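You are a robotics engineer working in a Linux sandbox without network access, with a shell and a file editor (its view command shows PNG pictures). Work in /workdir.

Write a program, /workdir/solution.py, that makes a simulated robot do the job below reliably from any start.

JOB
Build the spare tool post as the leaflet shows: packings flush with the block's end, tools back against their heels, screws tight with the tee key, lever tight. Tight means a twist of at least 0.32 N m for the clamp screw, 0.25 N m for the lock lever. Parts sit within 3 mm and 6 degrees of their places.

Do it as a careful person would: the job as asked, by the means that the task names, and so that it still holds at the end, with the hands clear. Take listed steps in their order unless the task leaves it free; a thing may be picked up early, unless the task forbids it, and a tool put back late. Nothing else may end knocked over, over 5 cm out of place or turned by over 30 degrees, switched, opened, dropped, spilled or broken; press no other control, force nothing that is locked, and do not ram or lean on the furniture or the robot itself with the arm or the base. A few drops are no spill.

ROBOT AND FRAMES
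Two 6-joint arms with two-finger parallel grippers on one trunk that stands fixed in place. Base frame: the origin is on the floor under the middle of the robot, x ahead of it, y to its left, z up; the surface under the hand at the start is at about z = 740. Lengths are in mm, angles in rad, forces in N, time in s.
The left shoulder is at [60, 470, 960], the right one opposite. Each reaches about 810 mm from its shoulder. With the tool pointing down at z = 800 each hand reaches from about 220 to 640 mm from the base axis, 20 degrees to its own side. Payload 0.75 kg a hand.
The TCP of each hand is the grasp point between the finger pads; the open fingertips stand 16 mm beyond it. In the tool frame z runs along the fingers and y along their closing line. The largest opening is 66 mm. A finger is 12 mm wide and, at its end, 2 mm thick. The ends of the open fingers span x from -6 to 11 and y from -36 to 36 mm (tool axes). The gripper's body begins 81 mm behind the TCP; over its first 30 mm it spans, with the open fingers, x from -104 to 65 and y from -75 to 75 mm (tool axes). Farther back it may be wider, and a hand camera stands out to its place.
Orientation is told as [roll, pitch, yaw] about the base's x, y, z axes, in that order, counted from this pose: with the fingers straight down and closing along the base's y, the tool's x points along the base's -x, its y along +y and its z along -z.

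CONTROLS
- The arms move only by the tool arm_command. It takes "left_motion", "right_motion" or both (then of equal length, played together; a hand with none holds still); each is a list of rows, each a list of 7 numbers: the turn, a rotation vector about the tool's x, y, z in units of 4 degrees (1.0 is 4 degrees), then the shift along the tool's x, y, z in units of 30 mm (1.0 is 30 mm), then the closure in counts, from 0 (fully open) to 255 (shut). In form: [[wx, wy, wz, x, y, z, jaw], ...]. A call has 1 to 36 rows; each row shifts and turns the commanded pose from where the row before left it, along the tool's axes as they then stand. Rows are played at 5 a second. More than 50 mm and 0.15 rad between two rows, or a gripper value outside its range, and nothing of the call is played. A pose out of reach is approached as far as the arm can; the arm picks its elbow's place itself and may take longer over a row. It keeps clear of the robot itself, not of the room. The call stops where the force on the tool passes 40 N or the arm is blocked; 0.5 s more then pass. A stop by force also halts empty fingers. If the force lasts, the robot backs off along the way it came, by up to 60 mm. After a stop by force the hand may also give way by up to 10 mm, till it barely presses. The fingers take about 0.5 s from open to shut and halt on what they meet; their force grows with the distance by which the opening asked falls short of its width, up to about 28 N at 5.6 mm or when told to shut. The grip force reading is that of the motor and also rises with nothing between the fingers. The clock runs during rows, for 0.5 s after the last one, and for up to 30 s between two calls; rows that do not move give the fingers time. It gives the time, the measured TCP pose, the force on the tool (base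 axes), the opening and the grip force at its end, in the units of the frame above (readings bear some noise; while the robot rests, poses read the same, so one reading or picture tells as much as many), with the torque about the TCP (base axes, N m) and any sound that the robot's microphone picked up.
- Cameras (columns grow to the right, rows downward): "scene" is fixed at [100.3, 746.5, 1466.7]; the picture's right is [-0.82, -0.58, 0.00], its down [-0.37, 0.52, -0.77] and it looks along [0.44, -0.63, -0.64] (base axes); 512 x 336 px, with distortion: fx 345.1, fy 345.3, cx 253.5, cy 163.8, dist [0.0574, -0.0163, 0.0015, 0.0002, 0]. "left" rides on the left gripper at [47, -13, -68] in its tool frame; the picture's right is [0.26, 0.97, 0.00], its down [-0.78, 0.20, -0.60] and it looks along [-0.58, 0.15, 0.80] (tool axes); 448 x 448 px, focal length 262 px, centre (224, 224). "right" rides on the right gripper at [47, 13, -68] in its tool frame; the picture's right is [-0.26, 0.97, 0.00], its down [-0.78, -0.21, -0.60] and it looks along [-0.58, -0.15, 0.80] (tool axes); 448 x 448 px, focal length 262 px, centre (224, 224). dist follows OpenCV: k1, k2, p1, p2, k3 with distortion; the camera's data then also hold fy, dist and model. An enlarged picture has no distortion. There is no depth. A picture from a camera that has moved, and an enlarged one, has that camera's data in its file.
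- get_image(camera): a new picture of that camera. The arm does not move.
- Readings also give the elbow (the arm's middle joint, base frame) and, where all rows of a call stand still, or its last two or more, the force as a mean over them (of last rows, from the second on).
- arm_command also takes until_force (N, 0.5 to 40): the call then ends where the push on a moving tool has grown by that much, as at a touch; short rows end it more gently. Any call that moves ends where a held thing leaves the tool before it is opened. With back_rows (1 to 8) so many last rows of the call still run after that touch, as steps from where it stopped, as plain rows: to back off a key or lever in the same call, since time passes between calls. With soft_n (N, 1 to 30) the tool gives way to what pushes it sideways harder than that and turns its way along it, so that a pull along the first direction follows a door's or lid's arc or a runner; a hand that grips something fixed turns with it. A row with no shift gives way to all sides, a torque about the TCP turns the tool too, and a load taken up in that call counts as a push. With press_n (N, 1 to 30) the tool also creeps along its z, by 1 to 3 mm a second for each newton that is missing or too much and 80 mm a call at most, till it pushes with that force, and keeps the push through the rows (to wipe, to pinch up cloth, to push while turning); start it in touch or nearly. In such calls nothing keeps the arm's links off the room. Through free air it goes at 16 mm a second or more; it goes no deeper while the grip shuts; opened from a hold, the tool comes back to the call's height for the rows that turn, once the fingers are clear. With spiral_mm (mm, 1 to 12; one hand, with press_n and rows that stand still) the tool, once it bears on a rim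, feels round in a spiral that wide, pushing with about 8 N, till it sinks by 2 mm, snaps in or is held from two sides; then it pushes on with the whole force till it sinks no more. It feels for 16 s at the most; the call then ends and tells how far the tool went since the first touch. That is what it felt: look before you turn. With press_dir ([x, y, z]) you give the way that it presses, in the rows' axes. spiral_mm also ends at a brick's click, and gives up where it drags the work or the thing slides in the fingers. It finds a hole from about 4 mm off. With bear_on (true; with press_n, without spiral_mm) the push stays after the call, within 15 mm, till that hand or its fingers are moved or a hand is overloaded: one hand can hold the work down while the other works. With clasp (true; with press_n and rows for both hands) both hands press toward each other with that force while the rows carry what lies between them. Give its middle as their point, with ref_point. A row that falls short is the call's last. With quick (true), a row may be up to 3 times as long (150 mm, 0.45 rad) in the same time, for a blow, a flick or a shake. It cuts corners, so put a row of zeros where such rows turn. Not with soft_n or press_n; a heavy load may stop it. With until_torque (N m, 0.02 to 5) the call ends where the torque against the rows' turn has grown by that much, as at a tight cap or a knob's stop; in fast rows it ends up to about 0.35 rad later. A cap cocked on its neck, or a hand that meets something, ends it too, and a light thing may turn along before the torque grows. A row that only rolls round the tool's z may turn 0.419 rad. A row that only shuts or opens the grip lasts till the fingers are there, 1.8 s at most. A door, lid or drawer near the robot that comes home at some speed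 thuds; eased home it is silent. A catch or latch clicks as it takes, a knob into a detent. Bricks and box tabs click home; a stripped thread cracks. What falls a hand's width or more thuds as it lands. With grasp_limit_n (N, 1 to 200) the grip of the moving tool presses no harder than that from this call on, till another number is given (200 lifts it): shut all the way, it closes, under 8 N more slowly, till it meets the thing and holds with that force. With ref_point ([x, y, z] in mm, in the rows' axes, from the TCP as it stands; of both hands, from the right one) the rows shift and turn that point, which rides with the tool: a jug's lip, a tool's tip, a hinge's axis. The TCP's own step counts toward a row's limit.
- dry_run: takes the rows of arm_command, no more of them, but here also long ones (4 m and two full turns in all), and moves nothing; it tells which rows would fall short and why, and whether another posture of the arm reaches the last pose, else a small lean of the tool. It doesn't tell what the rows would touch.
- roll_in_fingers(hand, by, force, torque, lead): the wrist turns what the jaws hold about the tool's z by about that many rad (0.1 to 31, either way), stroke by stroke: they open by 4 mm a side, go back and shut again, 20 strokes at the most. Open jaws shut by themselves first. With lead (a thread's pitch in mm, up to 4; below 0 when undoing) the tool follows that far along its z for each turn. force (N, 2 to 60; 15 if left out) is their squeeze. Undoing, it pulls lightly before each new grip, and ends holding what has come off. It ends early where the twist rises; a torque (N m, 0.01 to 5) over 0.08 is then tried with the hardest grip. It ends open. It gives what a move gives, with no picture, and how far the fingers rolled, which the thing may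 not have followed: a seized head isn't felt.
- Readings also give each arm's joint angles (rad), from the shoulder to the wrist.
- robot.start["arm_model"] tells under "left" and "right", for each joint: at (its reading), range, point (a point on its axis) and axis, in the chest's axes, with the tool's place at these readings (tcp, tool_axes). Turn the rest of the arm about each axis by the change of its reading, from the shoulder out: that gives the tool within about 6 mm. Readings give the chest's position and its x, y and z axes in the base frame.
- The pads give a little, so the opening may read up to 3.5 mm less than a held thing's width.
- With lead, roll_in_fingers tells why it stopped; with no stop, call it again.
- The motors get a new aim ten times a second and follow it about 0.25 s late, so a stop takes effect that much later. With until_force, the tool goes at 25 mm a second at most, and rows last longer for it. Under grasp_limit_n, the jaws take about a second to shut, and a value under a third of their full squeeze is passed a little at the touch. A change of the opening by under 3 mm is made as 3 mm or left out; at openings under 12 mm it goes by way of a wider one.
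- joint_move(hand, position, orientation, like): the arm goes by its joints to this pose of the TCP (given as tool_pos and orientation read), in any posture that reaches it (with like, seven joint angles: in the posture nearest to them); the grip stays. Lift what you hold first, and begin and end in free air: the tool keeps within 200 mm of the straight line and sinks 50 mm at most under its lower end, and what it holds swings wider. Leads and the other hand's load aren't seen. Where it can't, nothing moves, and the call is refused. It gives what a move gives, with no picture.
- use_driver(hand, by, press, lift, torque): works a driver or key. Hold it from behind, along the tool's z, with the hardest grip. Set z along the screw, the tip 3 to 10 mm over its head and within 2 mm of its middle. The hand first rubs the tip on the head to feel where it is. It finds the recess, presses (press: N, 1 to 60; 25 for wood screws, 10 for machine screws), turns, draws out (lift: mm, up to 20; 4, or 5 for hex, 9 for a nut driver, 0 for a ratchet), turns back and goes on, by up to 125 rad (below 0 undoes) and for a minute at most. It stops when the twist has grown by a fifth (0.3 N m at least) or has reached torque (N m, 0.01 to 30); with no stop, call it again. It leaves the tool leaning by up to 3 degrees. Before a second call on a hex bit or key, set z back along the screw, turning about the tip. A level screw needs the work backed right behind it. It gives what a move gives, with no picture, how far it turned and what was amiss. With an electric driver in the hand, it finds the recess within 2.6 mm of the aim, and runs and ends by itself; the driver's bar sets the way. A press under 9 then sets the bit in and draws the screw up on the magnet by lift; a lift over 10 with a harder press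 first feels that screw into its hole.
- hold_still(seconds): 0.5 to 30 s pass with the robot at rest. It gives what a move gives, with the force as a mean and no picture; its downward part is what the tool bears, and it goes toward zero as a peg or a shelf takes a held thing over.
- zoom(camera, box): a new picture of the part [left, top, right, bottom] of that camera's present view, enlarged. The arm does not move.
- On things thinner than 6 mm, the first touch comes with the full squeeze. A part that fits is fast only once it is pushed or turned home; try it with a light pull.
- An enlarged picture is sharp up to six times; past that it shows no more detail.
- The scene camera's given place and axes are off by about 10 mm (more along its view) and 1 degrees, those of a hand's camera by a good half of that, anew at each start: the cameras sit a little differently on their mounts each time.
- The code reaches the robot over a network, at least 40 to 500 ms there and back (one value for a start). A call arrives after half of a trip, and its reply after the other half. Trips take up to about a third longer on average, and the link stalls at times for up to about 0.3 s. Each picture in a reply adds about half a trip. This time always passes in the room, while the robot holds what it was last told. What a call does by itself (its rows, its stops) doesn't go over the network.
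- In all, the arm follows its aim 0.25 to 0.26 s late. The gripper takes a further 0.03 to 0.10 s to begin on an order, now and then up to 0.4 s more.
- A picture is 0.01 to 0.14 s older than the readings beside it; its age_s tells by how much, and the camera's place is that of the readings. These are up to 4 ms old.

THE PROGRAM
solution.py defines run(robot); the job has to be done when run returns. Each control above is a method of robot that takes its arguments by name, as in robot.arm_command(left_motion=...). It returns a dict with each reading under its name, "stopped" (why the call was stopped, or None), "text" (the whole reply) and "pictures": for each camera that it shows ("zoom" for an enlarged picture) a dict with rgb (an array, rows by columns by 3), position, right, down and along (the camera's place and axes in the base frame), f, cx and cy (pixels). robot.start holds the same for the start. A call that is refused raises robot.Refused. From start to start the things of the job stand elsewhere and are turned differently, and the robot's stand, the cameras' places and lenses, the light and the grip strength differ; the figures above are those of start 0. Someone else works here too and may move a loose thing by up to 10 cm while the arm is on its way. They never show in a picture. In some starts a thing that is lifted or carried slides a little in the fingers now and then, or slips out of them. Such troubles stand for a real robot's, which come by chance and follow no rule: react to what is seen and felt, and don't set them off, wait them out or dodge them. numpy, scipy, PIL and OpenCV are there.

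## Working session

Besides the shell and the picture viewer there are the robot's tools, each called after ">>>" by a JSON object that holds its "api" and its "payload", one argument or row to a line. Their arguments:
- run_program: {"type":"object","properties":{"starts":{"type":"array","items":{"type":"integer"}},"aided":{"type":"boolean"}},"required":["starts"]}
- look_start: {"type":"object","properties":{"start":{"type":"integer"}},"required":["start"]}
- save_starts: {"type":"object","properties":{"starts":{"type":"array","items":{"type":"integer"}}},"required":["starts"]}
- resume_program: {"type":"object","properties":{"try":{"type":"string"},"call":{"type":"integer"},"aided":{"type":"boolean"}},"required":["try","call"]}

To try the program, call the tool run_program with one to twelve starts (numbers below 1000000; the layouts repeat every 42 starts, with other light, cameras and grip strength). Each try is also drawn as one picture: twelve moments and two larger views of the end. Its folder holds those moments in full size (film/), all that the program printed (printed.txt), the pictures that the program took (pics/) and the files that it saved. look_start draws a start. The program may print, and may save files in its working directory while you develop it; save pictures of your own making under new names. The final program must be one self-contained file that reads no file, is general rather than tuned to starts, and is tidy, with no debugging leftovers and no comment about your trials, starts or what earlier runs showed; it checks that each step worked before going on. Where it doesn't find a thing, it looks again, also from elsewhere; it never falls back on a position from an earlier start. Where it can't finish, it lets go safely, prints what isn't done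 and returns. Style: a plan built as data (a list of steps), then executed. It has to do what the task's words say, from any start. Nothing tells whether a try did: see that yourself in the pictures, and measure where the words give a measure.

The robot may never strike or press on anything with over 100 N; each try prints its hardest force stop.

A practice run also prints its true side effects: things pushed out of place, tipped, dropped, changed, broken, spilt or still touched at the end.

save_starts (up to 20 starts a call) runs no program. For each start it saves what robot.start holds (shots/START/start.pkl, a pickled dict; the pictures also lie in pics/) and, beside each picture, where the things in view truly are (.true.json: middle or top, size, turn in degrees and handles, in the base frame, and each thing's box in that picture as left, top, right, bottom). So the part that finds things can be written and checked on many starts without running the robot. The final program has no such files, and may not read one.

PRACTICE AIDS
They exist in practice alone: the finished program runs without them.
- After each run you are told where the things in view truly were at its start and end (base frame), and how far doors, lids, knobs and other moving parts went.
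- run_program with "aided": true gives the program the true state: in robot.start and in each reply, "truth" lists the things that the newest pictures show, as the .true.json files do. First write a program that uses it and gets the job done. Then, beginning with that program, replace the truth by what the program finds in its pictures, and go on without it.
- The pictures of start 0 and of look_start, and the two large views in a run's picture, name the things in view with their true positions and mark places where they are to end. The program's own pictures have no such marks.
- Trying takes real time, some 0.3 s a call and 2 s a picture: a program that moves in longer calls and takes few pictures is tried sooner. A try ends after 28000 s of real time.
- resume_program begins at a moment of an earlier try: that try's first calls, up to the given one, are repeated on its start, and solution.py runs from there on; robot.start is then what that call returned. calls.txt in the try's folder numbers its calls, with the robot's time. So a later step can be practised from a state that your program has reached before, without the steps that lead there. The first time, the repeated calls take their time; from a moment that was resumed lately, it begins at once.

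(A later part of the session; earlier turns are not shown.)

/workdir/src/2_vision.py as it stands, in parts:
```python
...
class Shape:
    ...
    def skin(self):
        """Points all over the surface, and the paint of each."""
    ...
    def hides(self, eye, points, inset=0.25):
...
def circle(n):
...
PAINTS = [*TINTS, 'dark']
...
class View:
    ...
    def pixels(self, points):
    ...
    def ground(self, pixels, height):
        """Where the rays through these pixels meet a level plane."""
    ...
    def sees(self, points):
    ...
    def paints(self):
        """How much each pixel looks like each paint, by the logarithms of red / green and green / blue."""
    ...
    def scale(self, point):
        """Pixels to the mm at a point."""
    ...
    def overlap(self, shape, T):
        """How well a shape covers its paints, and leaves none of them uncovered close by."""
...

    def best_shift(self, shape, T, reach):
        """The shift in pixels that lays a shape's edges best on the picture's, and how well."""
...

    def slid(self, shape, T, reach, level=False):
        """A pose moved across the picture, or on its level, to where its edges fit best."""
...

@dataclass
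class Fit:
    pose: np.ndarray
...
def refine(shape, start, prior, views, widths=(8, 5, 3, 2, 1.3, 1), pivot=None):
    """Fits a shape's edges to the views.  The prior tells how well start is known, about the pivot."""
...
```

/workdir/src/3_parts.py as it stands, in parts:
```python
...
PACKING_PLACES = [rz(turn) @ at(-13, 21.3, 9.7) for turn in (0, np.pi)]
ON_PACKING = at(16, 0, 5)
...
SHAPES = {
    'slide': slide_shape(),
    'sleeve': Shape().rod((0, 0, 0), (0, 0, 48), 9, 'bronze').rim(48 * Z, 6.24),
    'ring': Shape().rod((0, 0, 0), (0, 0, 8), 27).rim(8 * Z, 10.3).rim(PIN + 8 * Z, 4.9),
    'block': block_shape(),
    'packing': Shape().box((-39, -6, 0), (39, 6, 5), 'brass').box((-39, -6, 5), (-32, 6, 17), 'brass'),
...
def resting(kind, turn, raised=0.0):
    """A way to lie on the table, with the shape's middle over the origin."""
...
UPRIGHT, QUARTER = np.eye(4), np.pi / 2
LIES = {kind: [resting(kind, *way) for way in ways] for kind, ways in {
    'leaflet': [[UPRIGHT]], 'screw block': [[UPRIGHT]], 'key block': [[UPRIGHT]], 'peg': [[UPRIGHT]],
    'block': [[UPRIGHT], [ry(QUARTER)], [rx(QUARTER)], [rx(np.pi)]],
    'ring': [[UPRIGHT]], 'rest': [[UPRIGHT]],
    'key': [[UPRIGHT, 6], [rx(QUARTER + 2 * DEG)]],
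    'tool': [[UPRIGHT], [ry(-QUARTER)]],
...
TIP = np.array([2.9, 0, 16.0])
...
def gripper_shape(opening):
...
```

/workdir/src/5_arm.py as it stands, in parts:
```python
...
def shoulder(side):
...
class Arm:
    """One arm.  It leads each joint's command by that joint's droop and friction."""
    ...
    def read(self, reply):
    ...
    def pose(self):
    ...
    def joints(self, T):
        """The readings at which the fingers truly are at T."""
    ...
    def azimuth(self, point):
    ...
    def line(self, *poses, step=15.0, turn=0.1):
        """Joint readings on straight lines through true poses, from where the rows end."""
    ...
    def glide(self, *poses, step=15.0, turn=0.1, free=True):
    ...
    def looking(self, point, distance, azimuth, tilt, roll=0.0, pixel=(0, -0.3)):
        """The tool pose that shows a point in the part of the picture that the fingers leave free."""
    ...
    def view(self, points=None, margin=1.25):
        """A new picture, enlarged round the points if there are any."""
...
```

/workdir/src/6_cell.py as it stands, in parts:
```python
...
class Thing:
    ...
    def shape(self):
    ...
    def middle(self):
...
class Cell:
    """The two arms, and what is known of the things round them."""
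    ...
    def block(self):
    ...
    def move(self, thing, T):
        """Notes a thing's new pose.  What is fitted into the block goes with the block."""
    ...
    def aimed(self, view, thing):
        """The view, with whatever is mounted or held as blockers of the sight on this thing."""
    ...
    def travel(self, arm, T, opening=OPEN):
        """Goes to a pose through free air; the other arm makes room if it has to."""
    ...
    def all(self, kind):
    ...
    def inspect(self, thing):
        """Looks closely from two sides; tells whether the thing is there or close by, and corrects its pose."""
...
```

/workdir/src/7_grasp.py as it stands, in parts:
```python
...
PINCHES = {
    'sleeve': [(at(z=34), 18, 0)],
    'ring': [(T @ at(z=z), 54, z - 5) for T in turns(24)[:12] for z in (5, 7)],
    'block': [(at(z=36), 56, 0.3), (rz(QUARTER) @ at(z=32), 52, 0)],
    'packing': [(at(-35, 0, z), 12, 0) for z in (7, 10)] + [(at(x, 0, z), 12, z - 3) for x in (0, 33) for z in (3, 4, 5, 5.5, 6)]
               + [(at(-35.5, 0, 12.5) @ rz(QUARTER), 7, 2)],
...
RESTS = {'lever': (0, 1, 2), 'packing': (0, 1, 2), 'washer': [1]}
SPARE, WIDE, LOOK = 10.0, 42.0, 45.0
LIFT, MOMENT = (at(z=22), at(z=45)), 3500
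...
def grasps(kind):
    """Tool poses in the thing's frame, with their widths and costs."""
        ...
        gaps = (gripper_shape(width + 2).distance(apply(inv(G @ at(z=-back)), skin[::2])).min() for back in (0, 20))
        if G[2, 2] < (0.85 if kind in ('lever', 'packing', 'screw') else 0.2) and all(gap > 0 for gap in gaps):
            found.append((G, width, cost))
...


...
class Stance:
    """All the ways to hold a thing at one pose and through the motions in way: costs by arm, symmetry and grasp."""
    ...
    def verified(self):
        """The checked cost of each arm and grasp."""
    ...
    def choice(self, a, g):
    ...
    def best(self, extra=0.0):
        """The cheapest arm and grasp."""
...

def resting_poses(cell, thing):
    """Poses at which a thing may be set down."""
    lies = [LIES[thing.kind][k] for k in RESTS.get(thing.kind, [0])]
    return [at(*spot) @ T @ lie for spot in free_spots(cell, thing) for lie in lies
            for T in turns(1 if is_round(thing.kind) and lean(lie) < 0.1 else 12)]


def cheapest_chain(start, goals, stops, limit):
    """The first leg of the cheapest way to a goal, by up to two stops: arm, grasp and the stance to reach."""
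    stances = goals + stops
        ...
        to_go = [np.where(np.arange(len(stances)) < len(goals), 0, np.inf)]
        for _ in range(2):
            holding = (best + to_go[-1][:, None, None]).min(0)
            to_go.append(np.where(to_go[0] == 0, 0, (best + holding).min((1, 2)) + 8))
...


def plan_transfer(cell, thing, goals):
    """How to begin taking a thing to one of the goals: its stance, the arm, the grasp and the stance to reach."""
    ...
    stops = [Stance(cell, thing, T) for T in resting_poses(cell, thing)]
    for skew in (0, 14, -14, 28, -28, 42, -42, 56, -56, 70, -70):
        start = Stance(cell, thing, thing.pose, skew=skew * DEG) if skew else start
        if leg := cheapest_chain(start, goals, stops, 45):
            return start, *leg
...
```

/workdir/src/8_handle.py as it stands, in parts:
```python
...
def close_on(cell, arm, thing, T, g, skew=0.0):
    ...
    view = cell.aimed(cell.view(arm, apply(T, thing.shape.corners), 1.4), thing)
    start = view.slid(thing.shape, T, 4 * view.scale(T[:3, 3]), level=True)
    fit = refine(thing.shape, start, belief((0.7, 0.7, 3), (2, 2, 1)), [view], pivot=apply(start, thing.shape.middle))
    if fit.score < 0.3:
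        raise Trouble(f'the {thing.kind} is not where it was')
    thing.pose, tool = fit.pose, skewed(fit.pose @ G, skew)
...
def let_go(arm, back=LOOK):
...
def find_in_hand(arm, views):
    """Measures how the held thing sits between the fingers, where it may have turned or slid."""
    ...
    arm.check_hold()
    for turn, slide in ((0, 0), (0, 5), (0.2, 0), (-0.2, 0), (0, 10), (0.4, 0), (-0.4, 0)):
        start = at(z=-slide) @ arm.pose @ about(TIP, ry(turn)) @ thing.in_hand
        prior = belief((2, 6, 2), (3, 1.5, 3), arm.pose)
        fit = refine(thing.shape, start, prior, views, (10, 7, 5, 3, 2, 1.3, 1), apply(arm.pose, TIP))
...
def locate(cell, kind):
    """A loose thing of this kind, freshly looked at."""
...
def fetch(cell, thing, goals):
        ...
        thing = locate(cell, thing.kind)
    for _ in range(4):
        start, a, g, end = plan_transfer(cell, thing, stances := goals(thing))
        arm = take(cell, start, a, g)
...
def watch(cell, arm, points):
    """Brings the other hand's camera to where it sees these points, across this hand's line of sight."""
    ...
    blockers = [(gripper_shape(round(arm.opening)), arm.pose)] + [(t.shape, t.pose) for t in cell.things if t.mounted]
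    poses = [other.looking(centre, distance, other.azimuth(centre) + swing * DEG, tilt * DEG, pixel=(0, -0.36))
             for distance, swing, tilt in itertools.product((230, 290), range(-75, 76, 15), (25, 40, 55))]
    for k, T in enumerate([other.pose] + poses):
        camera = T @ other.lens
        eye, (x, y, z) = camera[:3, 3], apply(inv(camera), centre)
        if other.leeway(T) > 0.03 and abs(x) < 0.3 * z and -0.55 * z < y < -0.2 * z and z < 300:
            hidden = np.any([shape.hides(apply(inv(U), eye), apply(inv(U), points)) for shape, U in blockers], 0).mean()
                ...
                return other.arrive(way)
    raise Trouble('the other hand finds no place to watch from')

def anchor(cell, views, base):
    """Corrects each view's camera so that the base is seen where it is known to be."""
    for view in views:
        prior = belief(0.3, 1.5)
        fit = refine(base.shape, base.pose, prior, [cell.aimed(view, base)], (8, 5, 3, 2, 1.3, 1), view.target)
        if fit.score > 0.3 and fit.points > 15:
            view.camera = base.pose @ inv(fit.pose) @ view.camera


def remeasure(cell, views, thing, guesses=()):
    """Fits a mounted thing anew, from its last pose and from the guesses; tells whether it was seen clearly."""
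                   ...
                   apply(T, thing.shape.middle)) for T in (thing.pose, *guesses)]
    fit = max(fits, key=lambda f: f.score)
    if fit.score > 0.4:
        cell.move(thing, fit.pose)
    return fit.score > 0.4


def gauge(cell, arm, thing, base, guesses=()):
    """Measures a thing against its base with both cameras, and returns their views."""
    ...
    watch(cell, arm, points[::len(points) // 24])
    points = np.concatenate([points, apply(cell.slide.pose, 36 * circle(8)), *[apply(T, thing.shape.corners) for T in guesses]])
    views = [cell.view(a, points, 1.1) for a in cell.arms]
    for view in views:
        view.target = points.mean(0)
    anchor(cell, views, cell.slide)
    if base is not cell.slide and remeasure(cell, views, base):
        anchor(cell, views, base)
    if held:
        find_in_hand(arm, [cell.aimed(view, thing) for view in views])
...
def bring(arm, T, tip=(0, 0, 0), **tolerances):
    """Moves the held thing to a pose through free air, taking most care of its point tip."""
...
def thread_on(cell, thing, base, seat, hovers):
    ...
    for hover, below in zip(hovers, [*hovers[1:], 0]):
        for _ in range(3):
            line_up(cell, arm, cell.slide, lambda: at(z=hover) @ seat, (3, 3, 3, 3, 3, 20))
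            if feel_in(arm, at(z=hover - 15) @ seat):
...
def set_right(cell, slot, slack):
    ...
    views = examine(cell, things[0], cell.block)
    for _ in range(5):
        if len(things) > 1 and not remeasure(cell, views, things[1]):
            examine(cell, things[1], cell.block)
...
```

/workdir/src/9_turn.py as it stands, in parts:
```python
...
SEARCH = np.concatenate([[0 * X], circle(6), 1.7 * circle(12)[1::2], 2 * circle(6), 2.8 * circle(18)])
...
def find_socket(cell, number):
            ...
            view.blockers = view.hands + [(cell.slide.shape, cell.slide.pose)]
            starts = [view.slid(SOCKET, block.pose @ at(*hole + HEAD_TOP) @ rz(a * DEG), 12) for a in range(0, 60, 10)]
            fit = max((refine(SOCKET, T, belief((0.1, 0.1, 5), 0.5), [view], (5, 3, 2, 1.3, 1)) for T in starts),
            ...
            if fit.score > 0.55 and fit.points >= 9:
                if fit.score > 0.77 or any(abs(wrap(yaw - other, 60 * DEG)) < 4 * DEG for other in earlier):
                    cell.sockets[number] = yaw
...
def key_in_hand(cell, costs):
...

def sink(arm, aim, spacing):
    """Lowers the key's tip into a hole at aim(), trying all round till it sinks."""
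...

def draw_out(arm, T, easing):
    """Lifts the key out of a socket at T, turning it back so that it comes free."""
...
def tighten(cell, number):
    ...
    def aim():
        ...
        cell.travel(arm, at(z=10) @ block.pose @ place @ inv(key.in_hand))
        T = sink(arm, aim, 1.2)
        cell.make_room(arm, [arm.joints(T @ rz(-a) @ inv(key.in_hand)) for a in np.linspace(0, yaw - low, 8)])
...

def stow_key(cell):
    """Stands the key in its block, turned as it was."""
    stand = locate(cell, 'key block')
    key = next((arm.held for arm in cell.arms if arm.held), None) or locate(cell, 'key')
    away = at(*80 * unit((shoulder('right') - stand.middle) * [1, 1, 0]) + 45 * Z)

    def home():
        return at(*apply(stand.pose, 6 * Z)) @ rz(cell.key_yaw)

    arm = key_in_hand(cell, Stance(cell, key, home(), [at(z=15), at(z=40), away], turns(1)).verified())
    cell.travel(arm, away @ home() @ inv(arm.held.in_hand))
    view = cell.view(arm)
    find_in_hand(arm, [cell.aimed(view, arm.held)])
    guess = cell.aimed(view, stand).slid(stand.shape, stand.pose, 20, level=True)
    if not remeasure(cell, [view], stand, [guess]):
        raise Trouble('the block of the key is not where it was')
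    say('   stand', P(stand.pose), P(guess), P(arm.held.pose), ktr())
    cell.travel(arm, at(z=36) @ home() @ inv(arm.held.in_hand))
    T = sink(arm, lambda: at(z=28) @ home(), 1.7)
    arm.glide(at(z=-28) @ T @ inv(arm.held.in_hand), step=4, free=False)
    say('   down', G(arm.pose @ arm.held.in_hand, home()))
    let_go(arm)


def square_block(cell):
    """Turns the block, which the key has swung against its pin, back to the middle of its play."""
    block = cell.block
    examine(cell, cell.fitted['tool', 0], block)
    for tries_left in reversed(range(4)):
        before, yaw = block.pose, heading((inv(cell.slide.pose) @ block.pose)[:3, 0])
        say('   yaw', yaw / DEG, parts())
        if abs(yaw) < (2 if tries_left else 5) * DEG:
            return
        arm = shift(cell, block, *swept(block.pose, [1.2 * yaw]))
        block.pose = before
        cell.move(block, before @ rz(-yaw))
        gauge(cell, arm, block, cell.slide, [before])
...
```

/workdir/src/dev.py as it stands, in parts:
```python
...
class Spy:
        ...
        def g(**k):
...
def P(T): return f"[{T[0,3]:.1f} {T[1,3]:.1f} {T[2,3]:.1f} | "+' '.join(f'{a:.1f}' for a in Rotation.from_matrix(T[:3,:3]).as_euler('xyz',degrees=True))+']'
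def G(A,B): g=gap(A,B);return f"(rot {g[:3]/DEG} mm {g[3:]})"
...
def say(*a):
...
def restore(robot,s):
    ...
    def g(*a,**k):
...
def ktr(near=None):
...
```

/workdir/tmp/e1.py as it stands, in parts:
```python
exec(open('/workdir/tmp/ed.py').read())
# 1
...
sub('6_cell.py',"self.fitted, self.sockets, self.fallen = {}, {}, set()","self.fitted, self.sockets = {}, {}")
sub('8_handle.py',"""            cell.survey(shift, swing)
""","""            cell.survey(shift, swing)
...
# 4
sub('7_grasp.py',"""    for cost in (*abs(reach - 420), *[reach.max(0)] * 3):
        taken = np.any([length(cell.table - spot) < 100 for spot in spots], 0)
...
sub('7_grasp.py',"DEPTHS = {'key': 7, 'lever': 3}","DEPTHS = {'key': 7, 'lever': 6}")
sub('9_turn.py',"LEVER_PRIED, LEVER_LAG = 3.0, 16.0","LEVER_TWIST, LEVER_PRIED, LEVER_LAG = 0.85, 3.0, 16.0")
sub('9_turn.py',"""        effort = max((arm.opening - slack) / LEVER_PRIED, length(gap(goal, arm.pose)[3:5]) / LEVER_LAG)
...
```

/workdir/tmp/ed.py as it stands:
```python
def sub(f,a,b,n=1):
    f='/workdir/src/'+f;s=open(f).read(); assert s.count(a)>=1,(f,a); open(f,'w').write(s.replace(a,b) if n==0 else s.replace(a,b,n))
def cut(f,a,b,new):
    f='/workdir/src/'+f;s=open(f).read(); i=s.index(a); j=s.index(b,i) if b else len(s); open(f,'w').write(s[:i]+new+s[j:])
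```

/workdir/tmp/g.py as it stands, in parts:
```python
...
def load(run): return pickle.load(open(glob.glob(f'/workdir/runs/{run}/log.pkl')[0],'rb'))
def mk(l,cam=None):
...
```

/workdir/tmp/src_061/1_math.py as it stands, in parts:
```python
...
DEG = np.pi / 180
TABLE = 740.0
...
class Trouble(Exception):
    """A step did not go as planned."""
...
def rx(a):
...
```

```bash
cd /workdir && cat > tmp/e2.py <<'E'
exec(open('/workdir/tmp/ed.py').read())
sub('9_turn.py',"for a in range(0, 60, 10)]","for a in range(0, 60, 5)]")
sub('9_turn.py',"60 * DEG)) < 4 * DEG for other","60 * DEG)) < 6 * DEG for other")
# 6
sub('2_vision.py',"""    def best_shift(self""","""    def colours(self, shape, T):
        \"\"\"How colourful the picture is at the green and brass points of a shape that are in sight.\"\"\"
        points = shape.skin[0][np.isin(shape.skin[1], ('green', 'brass'))]
        points = apply(T, points[~shape.hides(apply(inv(T), self.camera[:3, 3]), points)])
        u, v = self.pixels(points[self.sees(points)]).astype(int).T
        return 1.0 - self.paints[v, u, :2].sum(1)

    def best_shift(self""")
sub('2_vision.py',"""@dataclass
class Fit:""","""def shows_colours(views, shape, T):
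    colours = np.concatenate([view.colours(shape, T) for view in views])
    return len(colours) < 15 or colours.mean() > 0.07


@dataclass
class Fit:""")
sub('8_handle.py',"""    fit = max(fits, key=lambda f: f.score)
    if fit.score > 0.4:
        cell.move(thing, fit.pose)
    return fit.score > 0.4
""","""    fits = [fit for fit in fits if fit.score > 0.4 and shows_colours(views, thing.shape, fit.pose)]
    if fits:
        cell.move(thing, max(fits, key=lambda f: f.score).pose)
    return bool(fits)
""")
sub('8_handle.py',"""    start = view.slid(thing.shape, T, 4 * view.scale(T[:3, 3]), level=True)
    fit = refine(thing.shape, start, belief((0.7, 0.7, 3), (2, 2, 1)), [view], pivot=apply(start, thing.shape.middle))
    if fit.score < 0.3:
""","""    fits = [refine(thing.shape, start, belief((0.7, 0.7, 3), (2, 2, 1)), [view], pivot=apply(start, thing.shape.middle))
            for start in (T, view.slid(thing.shape, T, 4 * view.scale(T[:3, 3]), level=True))]
    fit = max(fits, key=lambda f: f.score + view.overlap(thing.shape, f.pose))
    if fit.score < 0.3 or not shows_colours([view], thing.shape, fit.pose):
""")
sub('8_handle.py',"""    for turn, slide in ((0, 0), (0, 5), (0.2, 0), (-0.2, 0), (0, 10), (0.4, 0), (-0.4, 0)):
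        start = at(z=-slide) @ arm.pose @ about(TIP, ry(turn)) @ thing.in_hand
""","""    for turn, slide in ((at(), 0), (at(), 5), (ry(0.2), 0), (ry(-0.2), 0), (at(), 10), (ry(0.4), 0), (ry(-0.4), 0),
                        (rz(0.2), 0), (rz(-0.2), 0)):
        start = at(z=-slide) @ arm.pose @ about(TIP, turn) @ thing.in_hand
""")
E
python tmp/e2.py
cat > tmp/rm2.py <<'E'
exec(open('/workdir/tmp/g.py').read())
import collections
NM={'tool':'lathe','packing':'heeled','washer':'washer'}
for run in sys.argv[1:]:
    L=load(run);out=collections.defaultdict(list)
    fs=sorted(glob.glob(f'runs/{run}/state_*.pkl'));slide=pickle.load(open(fs[0],'rb'))['things'][0]['pose'];block=None
    for l in L:
        for f in l['fits']:
            if f[0]=='block' and f[2]>.4 and length((f[1]-slide)[:2,3])<10: block=f[1]
        if l['tag'] not in('gauge','take',''): continue
        for kind in NM:
            fl=[f for f in l['fits'] if f[0]==kind]
            if not fl: continue
            f=max(fl,key=lambda f:f[2]);T=f[1];sh=SHAPES[kind]
            if f[2]<.3: continue
            v=mk(l,f[5]);v.blockers+=[(SHAPES['slide'],slide)]+([(SHAPES['block'],block)] if block is not None else [])
            if kind=='packing' and block is not None: v.blockers+=[(SHAPES['tool'],block@p@ON_PACKING) for p in PACKING_PLACES if any('lathe' in t['name'] and t['centre'][2]>815 and length(t['centre']-(block@p)[:3,3])<30 for t in l['truth'] or [])]
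            c=v.colours(sh,T);m=apply(T,sh.middle)
            ts=[t for t in (l['truth'] or []) if NM[kind] in t['name'] and abs(t['centre'][2]-m[2])<8 and length(t['centre']-m)<16]
            if len(c)>=15: out[l['tag'],kind,bool(ts)].append(f"{c.mean():.2f}@{l['call']}")
    for k,v in sorted(out.items()): print(run,k,len(v),' '.join(sorted(v)[:5]),flush=True)
E
python tmp/rm2.py 061_start53 061_start54 061_start44 061_start58 061_start50 061_start42
```

```text
061_start53 ('', 'packing', False) 2 0.04@259 0.31@56
061_start53 ('', 'packing', True) 5 0.17@276 0.39@73 0.90@249 0.97@54 0.99@46
061_start53 ('', 'tool', False) 5 0.00@270 0.00@272 0.03@67 0.06@268 0.07@65
061_start53 ('', 'tool', True) 8 0.88@249 0.89@46 0.90@255 0.92@251 0.92@52
061_start53 ('', 'washer', False) 8 0.45@249 0.45@46 0.51@251 0.51@48 0.55@52
061_start53 ('', 'washer', True) 6 1.00@272 1.00@276 1.00@69 1.00@73 1.00@924
061_start53 ('gauge', 'packing', True) 51 0.31@426 0.35@223 0.36@219 0.51@213 0.61@1038
061_start53 ('gauge', 'tool', True) 36 0.02@516 0.12@528 0.22@417 0.26@426 0.38@409
061_start53 ('gauge', 'washer', True) 6 0.71@1294 0.79@1284 0.90@1285 0.90@1295 0.96@1299
061_start53 ('take', 'packing', True) 3 0.96@203 0.99@283 1.00@304
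061_start53 ('take', 'tool', True) 2 0.90@444 0.95@394
061_start53 ('take', 'washer', True) 1 0.86@1275
061_start54 ('', 'packing', False) 1 0.17@73
061_start54 ('', 'packing', True) 3 0.43@54 0.79@46 0.94@56
061_start54 ('', 'tool', False) 2 0.00@67 0.06@65
061_start54 ('', 'tool', True) 5 0.25@358 0.85@54 0.90@52 0.93@50 0.98@48
061_start54 ('', 'washer', True) 3 1.00@63 1.00@69 1.00@71
061_start54 ('gauge', 'packing', True) 42 0.00@442 0.03@468 0.17@290 0.25@303 0.26@313
061_start54 ('gauge', 'tool', True) 30 0.00@442 0.00@456 0.23@340 0.35@468 0.36@337
061_start54 ('gauge', 'washer', True) 6 0.65@1688 0.66@1682 0.88@1683 0.91@1689 0.92@1694
061_start54 ('take', 'packing', True) 2 0.98@254 0.99@216
061_start54 ('take', 'tool', True) 3 0.11@405 0.97@381 0.98@326
061_start54 ('take', 'washer', True) 1 0.99@1663
061_start44 ('', 'packing', True) 3 0.95@353 0.99@46 1.00@56
061_start44 ('', 'tool', False) 2 0.03@69 0.04@67
061_start44 ('', 'tool', True) 3 0.96@54 0.98@48 0.99@46
061_start44 ('', 'washer', False) 7 0.37@50 0.59@52 0.74@54 0.75@48 0.97@46
061_start44 ('', 'washer', True) 2 1.00@69 1.00@73
061_start44 ('gauge', 'packing', True) 42 0.27@399 0.54@209 0.58@203 0.58@450 0.61@199
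061_start44 ('gauge', 'tool', False) 23 0.01@421 0.07@439 0.11@450 0.14@492 0.15@463
061_start44 ('gauge', 'tool', True) 19 0.00@413 0.18@331 0.26@323 0.34@399 0.45@339
061_start44 ('take', 'packing', True) 3 1.00@186 1.00@225 1.00@243
061_start44 ('take', 'tool', True) 2 0.89@377 1.00@310
061_start58 ('', 'packing', False) 2 0.17@50 0.44@48
061_start58 ('', 'packing', True) 3 0.37@73 0.91@56 1.00@46
061_start58 ('', 'tool', False) 4 0.02@65 0.03@67 0.96@46 0.97@56
061_start58 ('', 'tool', True) 4 0.00@52 0.53@50 0.92@54 0.99@48
061_start58 ('', 'washer', False) 2 0.33@50 0.68@48
061_start58 ('', 'washer', True) 3 1.00@63 1.00@69 1.00@71
061_start58 ('gauge', 'packing', True) 45 0.30@242 0.34@462 0.45@390 0.61@376 0.65@502
061_start58 ('gauge', 'tool', False) 6 0.03@502 0.16@468 0.17@490 0.21@503 0.31@491
061_start58 ('gauge', 'tool', True) 16 0.28@359 0.31@355 0.39@446 0.63@376 0.70@439
061_start58 ('take', 'packing', True) 4 0.78@258 0.94@279 0.97@224 1.00@203
061_start58 ('take', 'tool', True) 2 0.59@426 0.94@342
061_start50 ('', 'packing', False) 6 0.23@126 0.26@56 0.61@116 0.64@46 0.67@378
061_start50 ('', 'packing', True) 10 0.39@365 0.58@124 0.58@54 0.69@355 0.80@340
061_start50 ('', 'tool', False) 7 0.00@137 0.00@139 0.00@355 0.00@376 0.00@378
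061_start50 ('', 'tool', True) 12 0.70@124 0.73@52 0.75@122 0.76@361 0.76@363
061_start50 ('', 'washer', False) 12 0.06@376 0.22@116 0.23@46 0.57@120 0.57@359
061_start50 ('', 'washer', True) 6 0.98@380 1.00@139 1.00@141 1.00@378 1.00@69
061_start50 ('gauge', 'packing', True) 60 0.24@349 0.27@303 0.27@338 0.29@290 0.30@287
061_start50 ('gauge', 'tool', True) 54 0.14@719 0.17@647 0.18@706 0.19@695 0.20@709
061_start50 ('take', 'packing', False) 1 0.80@235
061_start50 ('take', 'packing', True) 4 0.48@260 0.90@389 0.94@436 1.00@412
061_start50 ('take', 'tool', True) 3 0.89@531 0.94@609 0.98@676
061_start42 ('', 'packing', True) 3 0.96@44 0.97@54 0.99@1238
061_start42 ('', 'tool', False) 4 0.00@65 0.01@63 0.02@61 0.03@67
061_start42 ('', 'tool', True) 3 0.65@52 0.98@46 0.99@48
061_start42 ('', 'washer', False) 6 0.52@52 0.56@48 0.58@46 0.82@63 0.84@61
061_start42 ('', 'washer', True) 2 1.00@65 1.00@67
061_start42 ('gauge', 'packing', True) 46 0.16@452 0.28@296 0.38@1258 0.38@307 0.38@479
061_start42 ('gauge', 'tool', True) 28 0.29@372 0.31@380 0.31@388 0.31@479 0.32@437
061_start42 ('gauge', 'washer', True) 6 0.67@1693 0.67@1694 0.68@1685 0.74@1686 0.94@1698
061_start42 ('take', 'packing', True) 2 0.76@252 0.99@210
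061_start42 ('take', 'tool', True) 4 0.86@425 0.92@347 0.94@408 0.97@325
061_start42 ('take', 'washer', True) 1 0.98@1673
```

```bash
cd /workdir && cat > tmp/e3.py <<'E'
exec(open('/workdir/tmp/ed.py').read())
cut('2_vision.py',"    def colours(self","    def best_shift",'''    def colours(self, shape, T):
        """How well the picture agrees at each green or brass point of a shape that is in sight."""
        found = []
        for paint, alike in (('green', ['green']), ('brass', ['brass', 'wood'])):
            points = shape.skin[0][shape.skin[1] == paint]
            points = apply(T, points[~shape.hides(apply(inv(T), self.camera[:3, 3]), points)])
            u, v = self.pixels(points[self.sees(points)]).astype(int).T
            found += list(self.paints[v, u] @ np.isin(PAINTS, alike))
        return found

''')
cut('2_vision.py',"def shows_colours","@dataclass",'''def shows_colours(views, shape, T):
    """False if the views should show green or brass of a shape at T, and none does."""
    found = [np.mean(colours) for view in views if len(colours := view.colours(shape, T)) > 12]
    return max(found, default=1) > 0.07


''')
sub('8_handle.py'," or not shows_colours([view], thing.shape, fit.pose):",":")
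E
python tmp/e3.py
cat > tmp/rm2.py <<'E'
exec(open('/workdir/tmp/g.py').read())
import collections
NM={'tool':'lathe','packing':'heeled','washer':'washer'}
for run in sys.argv[1:]:
    L=load(run);fs=sorted(glob.glob(f'runs/{run}/state_*.pkl'));slide=pickle.load(open(fs[0],'rb'))['things'][0]['pose'];block=None;out=collections.defaultdict(list)
    for a,b in zip(L,L[1:]):
        if not(a['tag']==b['tag']=='gauge' and a['side']=='left' and b['side']=='right'): continue
        for f in a['fits']:
            if f[0]=='block' and f[2]>.4: block=f[1]
        for kind in NM:
            fl=[f for f in a['fits'] if f[0]==kind]
            if not fl or block is None: continue
            f=max(fl,key=lambda f:f[2]);T=f[1];sh=SHAPES[kind]
            if f[2]<.4 or min(a['opening'],b['opening'])<13 and max(length(x['pose'][:3,3]-T[:3,3])<60 for x in(a,b)): continue
            views=[]
            for l,o in((a,b),(b,a)):
                v=mk(l,[g for g in l['fits'] if g[0]==kind][-1][5]);v.blockers+=[(gripper_shape(round(o['opening'])),o['pose']),(SHAPES['slide'],slide),(SHAPES['block'],block)]
                if kind=='tool': v.blockers+=[(SHAPES['packing'],block@p) for p in PACKING_PLACES]
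                else: v.blockers+=[(SHAPES['tool'],block@p@ON_PACKING) for p in PACKING_PLACES if any('lathe' in t['name'] and t['centre'][2]>815 and length(t['centre']-(block@p)[:3,3])<30 for t in l['truth'] or [])]
                views.append(v)
            m=apply(T,sh.middle);ts=[t for t in (a['truth'] or [])+(b['truth'] or []) if NM[kind] in t['name'] and abs(t['centre'][2]-m[2])<7 and length(t['centre']-m)<16]
            c=max([np.mean(c) for v in views if len(c:=v.colours(sh,T))>12],default=1)
            out[kind,bool(ts)].append(f"{c:.2f}@{a['call']}")
    for k,v in out.items(): print(run,k,' '.join(sorted(v)[:5] if k[1] else sorted(v)),flush=True)
E
python tmp/rm2.py 061_start53 061_start54 061_start44 061_start58 061_start50 061_start42 058_start{0,1,2,7,10,11}
```

```text
061_start53 ('packing', True) 0.47@1038 0.65@511 0.69@528 0.80@484 0.83@437
061_start53 ('tool', True) 0.37@516 0.43@511 0.47@528 0.83@1035 0.85@1038
061_start53 ('washer', True) 0.85@1294 0.92@1284 0.92@1299
061_start54 ('packing', True) 0.66@355 0.68@468 0.73@1335 0.81@290 0.82@370
061_start54 ('tool', True) 0.36@370 0.56@456 0.56@468 0.78@450 0.79@1335
061_start54 ('washer', True) 0.90@1682 0.91@1688 0.92@1694
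061_start44 ('packing', True) 0.63@408 0.64@365 0.78@434 0.88@370 0.89@282
061_start44 ('tool', True) 0.41@413 0.50@365 0.59@408 0.90@349
061_start44 ('tool', False) 0.00@434 0.00@439 0.00@450 0.00@454 0.00@484 0.45@509 0.48@479
061_start58 ('packing', True) 0.35@462 0.52@402 0.60@451 0.61@389 0.71@485
061_start58 ('tool', True) 0.43@402 0.45@462 0.54@389 0.87@375
061_start58 ('tool', False) 0.00@485 0.00@490 0.00@502
061_start50 ('packing', True) 0.77@475 0.78@348 0.78@524 0.80@337 0.83@324
061_start42 ('packing', True) 0.54@1258 0.75@396 0.77@296 0.77@463 0.86@1253
061_start42 ('tool', True) 0.29@1258 0.32@463 0.46@479 0.59@1253 0.59@468
061_start42 ('washer', True) 0.85@1685 0.86@1693 0.95@1698
058_start1 ('packing', True) 0.92@276 0.93@218 0.94@290 0.95@281
058_start1 ('tool', True) 0.89@344 0.89@352 0.89@360 0.92@336
058_start2 ('packing', True) 0.74@249 0.85@398 0.86@231 0.86@393 0.94@408
058_start2 ('tool', True) 1.00@603 1.00@611
058_start7 ('packing', True) 0.89@1356 0.91@1340 0.92@1348 0.92@1364 0.92@498
058_start7 ('tool', True) 0.43@671 0.85@676 0.85@683 0.89@598 0.93@579
058_start10 ('packing', True) 0.79@287 0.83@996 0.85@354 0.86@363 0.92@349
058_start10 ('tool', True) 0.42@448 0.42@453 0.45@461 0.46@1028 0.51@1033
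058_start11 ('packing', True) 0.54@1151 0.64@1167 0.65@1159 0.65@1175 0.73@354
058_start11 ('tool', True) 0.44@619 0.45@633 0.49@624 0.92@479
```

```bash
cd /workdir && cat > tmp/e4.py <<'E'
exec(open('/workdir/tmp/ed.py').read())
sub('2_vision.py',"default=1) > 0.07","default=1) > 0.1")
sub('8_handle.py',"""    poses = [other.looking(centre, distance, other.azimuth(centre) + swing * DEG, tilt * DEG, pixel=(0, -0.36))
             for distance, swing, tilt in itertools.product((230, 290), range(-75, 76, 15), (25, 40, 55))]
""","""    near = max(230, length(centre - shoulder(other.side)) - 540)
    poses = [other.looking(centre, distance, other.azimuth(centre) + swing * DEG, tilt * DEG, pixel=(0, -0.36))
             for distance, swing, tilt in itertools.product((near, near + 60), range(-75, 76, 15), (25, 40, 55))]
""")
sub('8_handle.py',"and z < 300:","and z < near + 70:")
sub('8_handle.py',"raise Trouble('the other hand finds no place to watch from')","raise Unreachable('the other hand finds no place to watch from')")
sub('8_handle.py',"""        prior = belief(0.3, 1.5)
        fit = refine(base.shape, base.pose, prior, [cell.aimed(view, base)], (8, 5, 3, 2, 1.3, 1), view.target)
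""","""        cell.aimed(view, base)
        start = base.pose if base.mounted else view.slid(base.shape, base.pose, 14 * view.scale(view.target))
        fit = refine(base.shape, start, belief(0.3, 1.5), [view], (8, 5, 3, 2, 1.3, 1), view.target)
""")
sub('8_handle.py',"""    points = np.concatenate([points, apply(cell.slide.pose, 36 * circle(8)), *[apply(T, thing.shape.corners) for T in guesses]])
    views = [cell.view(a, points, 1.1) for a in cell.arms]
    for view in views:
        view.target = points.mean(0)
    anchor(cell, views, cell.slide)
    if base is not cell.slide and remeasure(cell, views, base):
        anchor(cell, views, base)
""","""    ground = cell.slide if base.mounted else base
    around = apply(ground.pose, 36 * circle(8) if base.mounted else base.shape.corners)
    points = np.concatenate([points, around, *[apply(T, thing.shape.corners) for T in guesses]])
    views = [cell.view(a, points, 1.1) for a in cell.arms]
    for view in views:
        view.target = points.mean(0)
    anchor(cell, views, ground)
    if base is not ground and remeasure(cell, views, base):
        anchor(cell, views, base)
""")
cut('9_turn.py',"def sink(arm","def draw_out",'''def sink(arm, aim, spacing, depth):
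    """Lowers the key's tip into a hole at aim(), trying all round till it sinks by so much."""
    for offset in spacing * SEARCH:
        T = at(*offset) @ aim()
        bring(arm, at(z=2.5) @ T, sideways=0.4)
        h = gap(arm.pose @ arm.held.in_hand, T)[3:]
        wiggle = [at(z=-depth - 4.2) @ T @ rz(turn * DEG) @ inv(arm.held.in_hand) for turn in (0, 6, -6, 0)]
        for way in (wiggle[:1], wiggle[1:]):
            arm.glide(*way, step=1.5, free=False)
            say('   peck', offset, h, G(arm.pose @ arm.held.in_hand, T))
            if (arm.pose @ arm.held.in_hand)[2, 3] < T[2, 3] - depth:
                return T
        draw_out(arm, T @ rz(-6 * DEG), 12 * DEG)
    raise Trouble('the key does not go in')


''')
sub('9_turn.py',"T = sink(arm, aim, 1.2)","T = sink(arm, aim, 1.2, 2.8)")
cut('9_turn.py',"def stow_key","def square_block",'''def stow_key(cell):
    """Stands the key in its block, turned as it was."""
    stand = locate(cell, 'key block')
    key = next((arm.held for arm in cell.arms if arm.held), None) or locate(cell, 'key')
    away = at(*80 * unit((shoulder('right') - stand.middle) * [1, 1, 0]) + 45 * Z)

    def home():
        return at(*apply(stand.pose, 6 * Z)) @ rz(cell.key_yaw)

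    def mouth():
        with contextlib.suppress(Unreachable):
            gauge(cell, arm, key, stand)
        say('   ', G(key.pose, at(z=28) @ home()), ktr())
        return at(z=28) @ home()

    arm = key_in_hand(cell, Stance(cell, key, home(), [at(z=15), at(z=40), away], turns(1)).verified())
    key = arm.held
    cell.travel(arm, away @ home() @ inv(key.in_hand))
    view = cell.view(arm)
    find_in_hand(arm, [cell.aimed(view, key)])
    guess = cell.aimed(view, stand).slid(stand.shape, stand.pose, 20, level=True)
    if not remeasure(cell, [view], stand, [guess]):
        raise Trouble('the block of the key is not where it was')
    say('   stand', P(stand.pose), P(guess), P(arm.held.pose), ktr())
    cell.travel(arm, at(z=38) @ home() @ inv(key.in_hand))
    T = sink(arm, mouth, 1.7, 6.5)
    arm.glide(at(z=-28) @ T @ inv(key.in_hand), step=4, free=False)
    say('   down', G(arm.pose @ arm.held.in_hand, home()))
    if (arm.pose @ key.in_hand)[2, 3] > home()[2, 3] + 10:
        raise Trouble('the key does not go down in its block')
    let_go(arm)
    if not cell.inspect(key) or length(key.middle - apply(home(), key.shape.middle)) > 18:
        raise Trouble('the key does not stand in its block')


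''')
E
python tmp/e4.py; grep -h "inspect key\|   down\|  stand" runs/061*/log.txt runs/060*/log.txt runs/059*/log.txt| cut -c1-220; python - <<'E'
import json,glob
for f in sorted(glob.glob('/workdir/shots/*/pics/000_scene.true.json')):
    d=json.load(open(f));d=d if isinstance(d,list) else d.get('things',d)
    print(f.split('/')[3],[(t['name'],t['centre']) for t in d if 'key' in t['name']])
E
```

```text
1282  3566s   inspect key True [688.2 -359.7 744.1 | -0.3 0.0 114.5] (rot [-0.17 -0.25 -0.81] mm [ 2.42 -0.45 -1.74])
1533  4277s   inspect key block True [687.2 -358.2 739.1 | 0.0 0.1 -155.4] (rot [ 0.06 -0.09 90.25] mm [ 1.94  2.12 -1.52])
1546  4328s    stand [686.1 -357.9 737.7 | -0.4 0.0 -154.9] [683.1 -357.8 739.1 | 0.0 0.1 -155.4] [609.1 -370.5 792.5 | -0.2 0.6 -65.5] block[560, 29, 823]y86t0 screw[544, 9, 844]y-86t0 screw[548, 51, 844]y150t0 screw[57
1555  4351s    down (rot [ 0.07 -0.26 -0.26] mm [ 0.59 -0.29  0.12])
1052  2412s   inspect key True [526.5 -366.6 744.9 | 1.8 0.4 -57.0] (rot [ 1.11 -0.99 -0.08] mm [ 1.66  1.53 -0.86])
1185  2693s   inspect key block True [522.9 -368.6 740.5 | -0.1 -0.1 32.4] (rot [0. 0. 0.] mm [0. 0. 0.])
1187  2698s    stand [523.1 -367.4 740.3 | -0.1 -0.1 32.9] [523.4 -367.5 740.5 | -0.1 -0.1 32.4] [442.6 -382.0 790.8 | -0.3 -1.3 123.1] block[410, 29, 823]y86t0 screw[422, 7, 844]y-114t0 screw[398, 51, 844]y-173t0 screw[
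1213  2754s    down (rot [0.03 0.37 0.01] mm [0.45 1.05 0.15])
1353  2902s   inspect key True [531.9 -332.0 745.5 | 0.5 0.0 75.2] (rot [0.22 0.88 0.81] mm [-1.86 -1.36 -0.02])
1522  3238s   inspect key block True [532.6 -331.0 740.3 | -0.5 -0.2 -15.0] (rot [-0.59  0.2  89.97] mm [0.61 1.07 0.28])
1543  3278s    stand [531.3 -334.7 740.3 | -0.3 -0.5 -15.7] [530.9 -333.3 740.3 | -0.5 -0.2 -15.0] [454.3 -349.0 788.2 | -0.4 -4.1 74.5] block[560, 29, 823]y85t0 screw[548, 51, 844]y142t0 screw[544, 9, 844]y-104t0 screw[
1596  3396s    down (rot [ 0.1  -0.36  0.16] mm [ 2.85 -0.79  2.32])
1049  2384s   inspect key True [544.7 -312.6 745.2 | 0.4 -0.1 72.8] (rot [0.22 0.27 0.08] mm [ 0.2   0.25 -0.43])
1194  2681s   inspect key block True [544.7 -313.1 739.6 | 0.1 -1.0 -107.9] (rot [-0.92  0.2   0.25] mm [ 0.12 -0.61 -0.3 ])
1205  2713s    stand [543.9 -316.0 739.5 | 0.3 -0.7 -108.1] [544.2 -315.4 739.6 | 0.1 -1.0 -107.9] [468.0 -339.2 793.6 | -0.2 -0.6 72.0] block[460, 29, 823]y86t0 screw[447, 51, 844]y119t0 screw[444, 9, 844]y-112t0 screw[
1210  2724s    down (rot [ 0.16 -0.04 -0.04] mm [ 0.66  0.67 -0.12])
0 []
1 []
10 [('red tee key', [537.0, -321.0, 799.0])]
11 []
12 [('red tee key', [532.0, -332.0, 799.0])]
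13 []
14 []
15 []
16 []
17 []
18 []
19 []
2 []
3 []
4 []
5 []
6 []
7 []
8 []
9 []
```

```bash
cd /workdir && cat > tmp/wk.py <<'E'
exec(open('/workdir/tmp/g.py').read())
def say(*a): pass
import time
def fake_arrive(self,way): self.q=way[-1]
Arm.arrive=fake_arrive
Cell.open_jaw=lambda *a:None
for f in sorted(glob.glob('runs/06[01]*/state_1.pkl')+glob.glob('runs/058*/state_1.pkl')):
    c=restore(None,pickle.load(open(f,'rb')));stand=c.all('key block')[0];key=c.all('key')[0];yaw=heading(key.pose[:3,0])
    for a in c.arms: a.q=a.joints(c.home(a));a.jaw=0;a.opening=66
    c.things=[t for t in c.things if t.kind not in PINCHES or t is key]
    home=at(*apply(stand.pose,6*Z))@rz(yaw);away=at(*80*unit((shoulder('right')-stand.middle)*[1,1,0])+45*Z)
    st=Stance(c,key,home,[at(z=15),at(z=40),away],turns(1));costs=st.verified();a,g=np.unravel_index(costs.argmin(),costs.shape);arm=c.arms[a];G_=grasps('key')[0][g]
    arm.held=key;key.in_hand=inv(G_);arm.q=arm.joints(at(z=38)@home@G_);arm.opening=14
    skin=key.shape.skin[0];pts=apply(arm.pose@key.in_hand,skin[length(skin)<70]);t=time.time()
    try: watch(c,arm,pts[::len(pts)//24]);cam=arm.twin.pose@arm.twin.lens;r=f'dist {length(cam[:3,3]-pts.mean(0)):.0f} ray {unit(pts.mean(0)-cam[:3,3])} own {unit(home[:3,3]-(arm.pose@arm.lens)[:3,3])}'
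    except Trouble as e: r=str(e)
    print(f.split('/')[1],stand.pose[:2,3].round(),arm.side,round(length(pts.mean(0)-shoulder('left'))),r,round(time.time()-t,1))
E
python tmp/wk.py
```

```text
058_start0 [ 687. -359.] right 1049 dist 509 ray [ 0.43 -0.85 -0.31] own [ 0.3   0.08 -0.95] 0.1
058_start1 [ 513. -404.] right 995 dist 455 ray [ 0.69 -0.65 -0.31] own [ 0.06  0.4  -0.91] 0.0
058_start10 [ 545. -312.] right 931 dist 450 ray [ 0.87 -0.38 -0.3 ] own [ 0.01  0.27 -0.96] 0.0
058_start11 [ 523. -368.] right 968 dist 427 ray [ 0.06 -0.95 -0.31] own [ 0.16 -0.08 -0.98] 0.0
058_start2 [ 635. -301.] right 972 dist 491 ray [ 0.55 -0.63 -0.55] own [ 0.24  0.17 -0.96] 0.0
058_start7 [ 589. -441.] right 1063 dist 522 ray [ 0.54 -0.78 -0.32] own [ 0.49  0.54 -0.68] 0.0
061_start42 [ 685. -360.] right 1049 dist 508 ray [ 0.41 -0.86 -0.31] own [ 0.25  0.01 -0.97] 0.0
061_start44 [ 635. -300.] right 971 dist 431 ray [ 0.18 -0.93 -0.31] own [ 0.21 -0.05 -0.98] 0.0
061_start50 [ 548. -321.] right 940 dist 459 ray [ 0.87 -0.39 -0.31] own [ 0.06  0.25 -0.97] 0.0
061_start53 [ 523. -369.] right 968 dist 428 ray [ 0.06 -0.95 -0.31] own [ 0.15 -0.09 -0.98] 0.0
061_start54 [ 532. -332.] right 941 dist 401 ray [ 0.73 -0.61 -0.31] own [ 0.21  0.46 -0.87] 0.0
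061_start58 [ 402. -360.] right 908 dist 428 ray [ 0.8  -0.52 -0.31] own [-0.03 -0.08 -1.  ] 0.0
```

```bash
cd /workdir && cat > tmp/e5.py <<'E'
exec(open('/workdir/tmp/ed.py').read())
sub('7_grasp.py',"(0.85 if kind in ('lever', 'packing', 'screw') else 0.2)","(0.2 if kind in ('sleeve', 'ring', 'collar', 'washer', 'key') else 0.85)")
sub('7_grasp.py',"SPARE, WIDE","STOPOVERS = {'block': (1, 2), 'tool': [1], 'packing': [7]}\nSPARE, WIDE")
sub('7_grasp.py','''def resting_poses(cell, thing):
    """Poses at which a thing may be set down."""
    lies = [LIES[thing.kind][k] for k in RESTS.get(thing.kind, [0])]
''','''def resting_poses(cell, thing, lies=None):
    """Poses at which a thing may be set down."""
    lies = [LIES[thing.kind][k] for k in lies or RESTS.get(thing.kind, [0])]
''')
sub('7_grasp.py','''    for skew in (0, 14,''','''    if thing.kind in cell.fallen and thing.kind in STOPOVERS:
        for T in resting_poses(cell, thing, STOPOVERS[thing.kind]):
            stops.append(Stance(cell, thing, T))
            stops[-1].costs += 6
    for skew in (0, 14,''')
E
python tmp/e5.py
cat > tmp/pl2.py <<'E'
exec(open('/workdir/tmp/g.py').read())
import time
def say(*a): pass
for k in PINCHES: t=time.time();print(k,len(grasps(k)[0]),round(time.time()-t,1),end='; ')
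print()
rng=np.random.default_rng(1)
for run in sys.argv[2:]:
    c=state(run,1);S=c.slide.pose;B=S@at(z=8);mode=sys.argv[1]
    up=lambda *z:[at(z=h) for h in z]
    def post(n):
        out=[Thing('sleeve',S,True),Thing('ring',S,True),Thing('block',B,True),Thing('packing',B@PACKING_PLACES[0],True),Thing('packing',B@PACKING_PLACES[1],True),Thing('tool',B@PACKING_PLACES[0]@ON_PACKING,True)]
        return out[:n]
    base=list(c.things)
    goal={'block':(2,B,up(22,96,44)),'packing':(3,B@at(-13,21.3,13.7),[at(y=13),at(y=26)]),'tool':(6,B@PACKING_PLACES[1]@ON_PACKING@at(2.8,0,2.3),[at(y=-13),at(y=-26)])}
    cases=[('tool',None)]*2 if mode=='n' else [('tool',about(6*Z,rx(k*QUARTER))) for k in(1,2,3)]+[('packing',LIES['packing'][6]),('block',LIES['block'][1]),('block',LIES['block'][2]),('block',LIES['block'][3])]
    out=[]
    for i,(kind,lie) in enumerate(cases):
        n,T,way=goal[kind];c.things=[t for t in base if t.kind not in('sleeve','ring','block','packing','tool')]+post(n)
        if lie is None: th=Thing(kind,[t for t in base if t.kind=='tool'][i].pose)
        else:
            c.fallen.add(kind);th=Thing(kind,[t for t in base if t.kind==kind][0].pose);th.pose=at(*th.middle[:2],TABLE)@rz(rng.uniform(0,6.3))@lie
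        c.things.append(th);line=[];t=time.time()
        for hop in range(4):
            g=Stance(c,th,T,way)
            try: st,a,j,end=plan_transfer(c,th,[g])
            except Trouble as e: line.append(f'FAIL{th.middle.round()}');break
            G_=grasps(kind)[0][j];line.append('lr'[a]+(f'(skew{st.skew/DEG:.0f})' if st.skew else '')+f"{st.costs[a,:,j].min():.0f}/{end.costs[a,:,j].min():.0f}"+(f"x{(G_@at(*TIP))[0,3]:.0f}" if end is g else f"L{lean(end.choice(a,j))/DEG:.0f}"));th.pose=end.choice(a,j)
            if end is g: break
        if lie is None:
            th.pose=B@PACKING_PLACES[1]@ON_PACKING@at(2.5);th.mounted=True
            try: st=Stance(c,th,th.pose,[at(2.5)],turns(1));a,j=st.best();line.append(f'shift {st.costs[a,0,j]:.0f}')
            except Trouble: line.append('NOSHIFT')
        out.append(kind[:4]+':'+'>'.join(line)+f'[{time.time()-t:.0f}s]')
    print(run,S[:2,3].round(),' '.join(out),flush=True)
E
python tmp/pl2.py n 061_start42 061_start44 061_start50 061_start53 061_start54 061_start58 058_start1/ 058_start7; ls runs/061*/state_1.pkl
```

```text
sleeve 54 0.0; ring 1296 0.5; block 156 0.2; packing 988 0.5; tool 841 0.6; screw 78 0.0; collar 54 0.0; washer 162 0.1; lever 1961 2.2; key 236 0.3; 
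061_start42 [556.  31.] tool:l2/2L0>r2/5x30>shift 4[1s] tool:l1/1L0>l2/7x30>shift 4[1s]
061_start44 [460.  82.] tool:l2/3x31>shift 3[2s] tool:l1/3x31>shift 3[2s]
061_start50 [455.  80.] tool:l3/4x32>shift 3[2s] tool:l2/1L0>l2/3x31>shift 3[5s]
061_start53 [408.  29.] tool:l1/5x31>shift 4[3s] tool:l1/1L0>l2/3x31>shift 4[4s]
061_start54 [560.  31.] tool:l7/2L0>r2/7x31>shift 4[1s] tool:l2/1L0>l2/7x30>shift 4[1s]
061_start58 [416.  81.] tool:l1/3x31>shift 3[3s] tool:l3/3x32>shift 3[2s]
runs/061_start42/state_1.pkl
runs/061_start44/state_1.pkl
runs/061_start50/state_1.pkl
runs/061_start53/state_1.pkl
runs/061_start54/state_1.pkl
runs/061_start58/state_1.pklTraceback (most recent call last):
  File "/workdir/tmp/pl2.py", line 8, in <module>
    c=state(run,1);S=c.slide.pose;B=S@at(z=8);mode=sys.argv[1]
  File "<string>", line 17, in state
IndexError: list index out of range
```

```bash
cd /workdir && python tmp/pl2.py f 061_start42 061_start44 061_start53
```

```text
sleeve 54 0.0; ring 1296 0.5; block 156 0.2; packing 988 0.5; tool 841 0.6; screw 78 0.1; collar 54 0.0; washer 162 0.1; lever 1961 2.2; key 236 0.3; 
061_start42 [556.  31.] tool:l3/8L90>l1/6x30[2s] tool:FAIL[675. 427. 746.][1s] tool:l(skew56)6/8L90>l1/6x30[1s] pack:l(skew14)7/7L90>l2/2L0>l1/2x-33[4s] bloc:l2/3x2[0s] bloc:l3/5x0[0s] bloc:l2/7L90>l1/3x2[1s]
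061_start44 [460.  82.] tool:l2/8L90>l2/3x30[7s] tool:l2/8L90>l2/3x31[6s] tool:l5/8L90>l2/3x30[3s] pack:l5/8L90>l2/2L0>l1/1x-34[6s] bloc:l2/7L90>l1/2x2[1s] bloc:l1/1x0[0s] bloc:l1/8L90>l1/1x0[2s]
061_start53 [408.  29.] tool:l2/9L90>l1/3x31[4s] tool:l(skew-14)4/8L90>l2/3x31[3s] tool:l2/8L90>l1/3x31[3s] pack:FAIL[236. 391. 743.][1s] bloc:l2/2x-1[0s] bloc:l11/1x-0[0s] bloc:l1/7L90>l1/1x-0[1s]
```

```bash
cd /workdir && cat > tmp/e6.py <<'E'
exec(open('/workdir/tmp/ed.py').read())
sub('7_grasp.py','''    lies = [LIES[thing.kind][k] for k in lies or RESTS.get(thing.kind, [0])]
''','''    lies = lies or [LIES[thing.kind][k] for k in RESTS.get(thing.kind, [0])]
''')
sub('7_grasp.py','''    if thing.kind in cell.fallen and thing.kind in STOPOVERS:
        for T in resting_poses(cell, thing, STOPOVERS[thing.kind]):
''','''    if thing.kind in cell.fallen and thing.kind in STOPOVERS:
        lies = [resting(thing.kind, pose(thing.pose)), *[LIES[thing.kind][k] for k in STOPOVERS[thing.kind]]]
        for T in resting_poses(cell, thing, lies):
''')
sub('7_grasp.py',"        for _ in range(2):\n            holding","        for _ in range(3):\n            holding")
sub('7_grasp.py',"by up to two stops","by up to three stops")
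sub('7_grasp.py',"cheapest_chain(start, goals, stops, 45)","cheapest_chain(start, goals, stops, 45 + 30 * (thing.kind in cell.fallen))")
sub('8_handle.py',"""    for _ in range(4):
        start, a, g, end = plan_transfer""","""    for _ in range(5):
        start, a, g, end = plan_transfer""")
E
python tmp/e6.py; python tmp/pl2.py f 061_start42 061_start53 061_start58
```

```text
sleeve 54 0.0; ring 1296 0.4; block 156 0.2; packing 988 0.5; tool 841 0.7; screw 78 0.1; collar 54 0.0; washer 162 0.1; lever 1961 2.3; key 236 0.3; 
061_start42 [556.  31.] tool:l3/8L90>l1/6x30[2s] tool:l3/8L180>l2/8L90>l2/6x30[4s] tool:l4/8L90>r2/8L90>r1/5x30[3s] pack:l12/7L90>l2/2L0>l1/2x-33[5s] bloc:l2/3x2[0s] bloc:l3/5x0[0s] bloc:l2/7L90>l1/3x2[1s]
061_start53 [408.  29.] tool:l3/8L90>l3/4x31[3s] tool:l2/8L180>l2/8L90>l1/3x31[6s] tool:l2/8L90>l1/3x31[3s] pack:l(skew28)7/7L90>l2/2L0>l1/2x-34[8s] bloc:l2/2x2[0s] bloc:l3/1x0[0s] bloc:l1/7L90>l1/1x-0[2s]
061_start58 [416.  81.] tool:l2/8L90>l1/3x31[3s] tool:l14/8L180>l2/8L90>l1/3x31[8s] tool:l2/8L90>l2/4x30[4s] pack:l2/8L170>l1/8L90>l2/2L0>l1/2x-35[13s] bloc:l2/2x1[0s] bloc:l1/1x0[0s] bloc:l2/7L90>l1/1x-0[2s]
```

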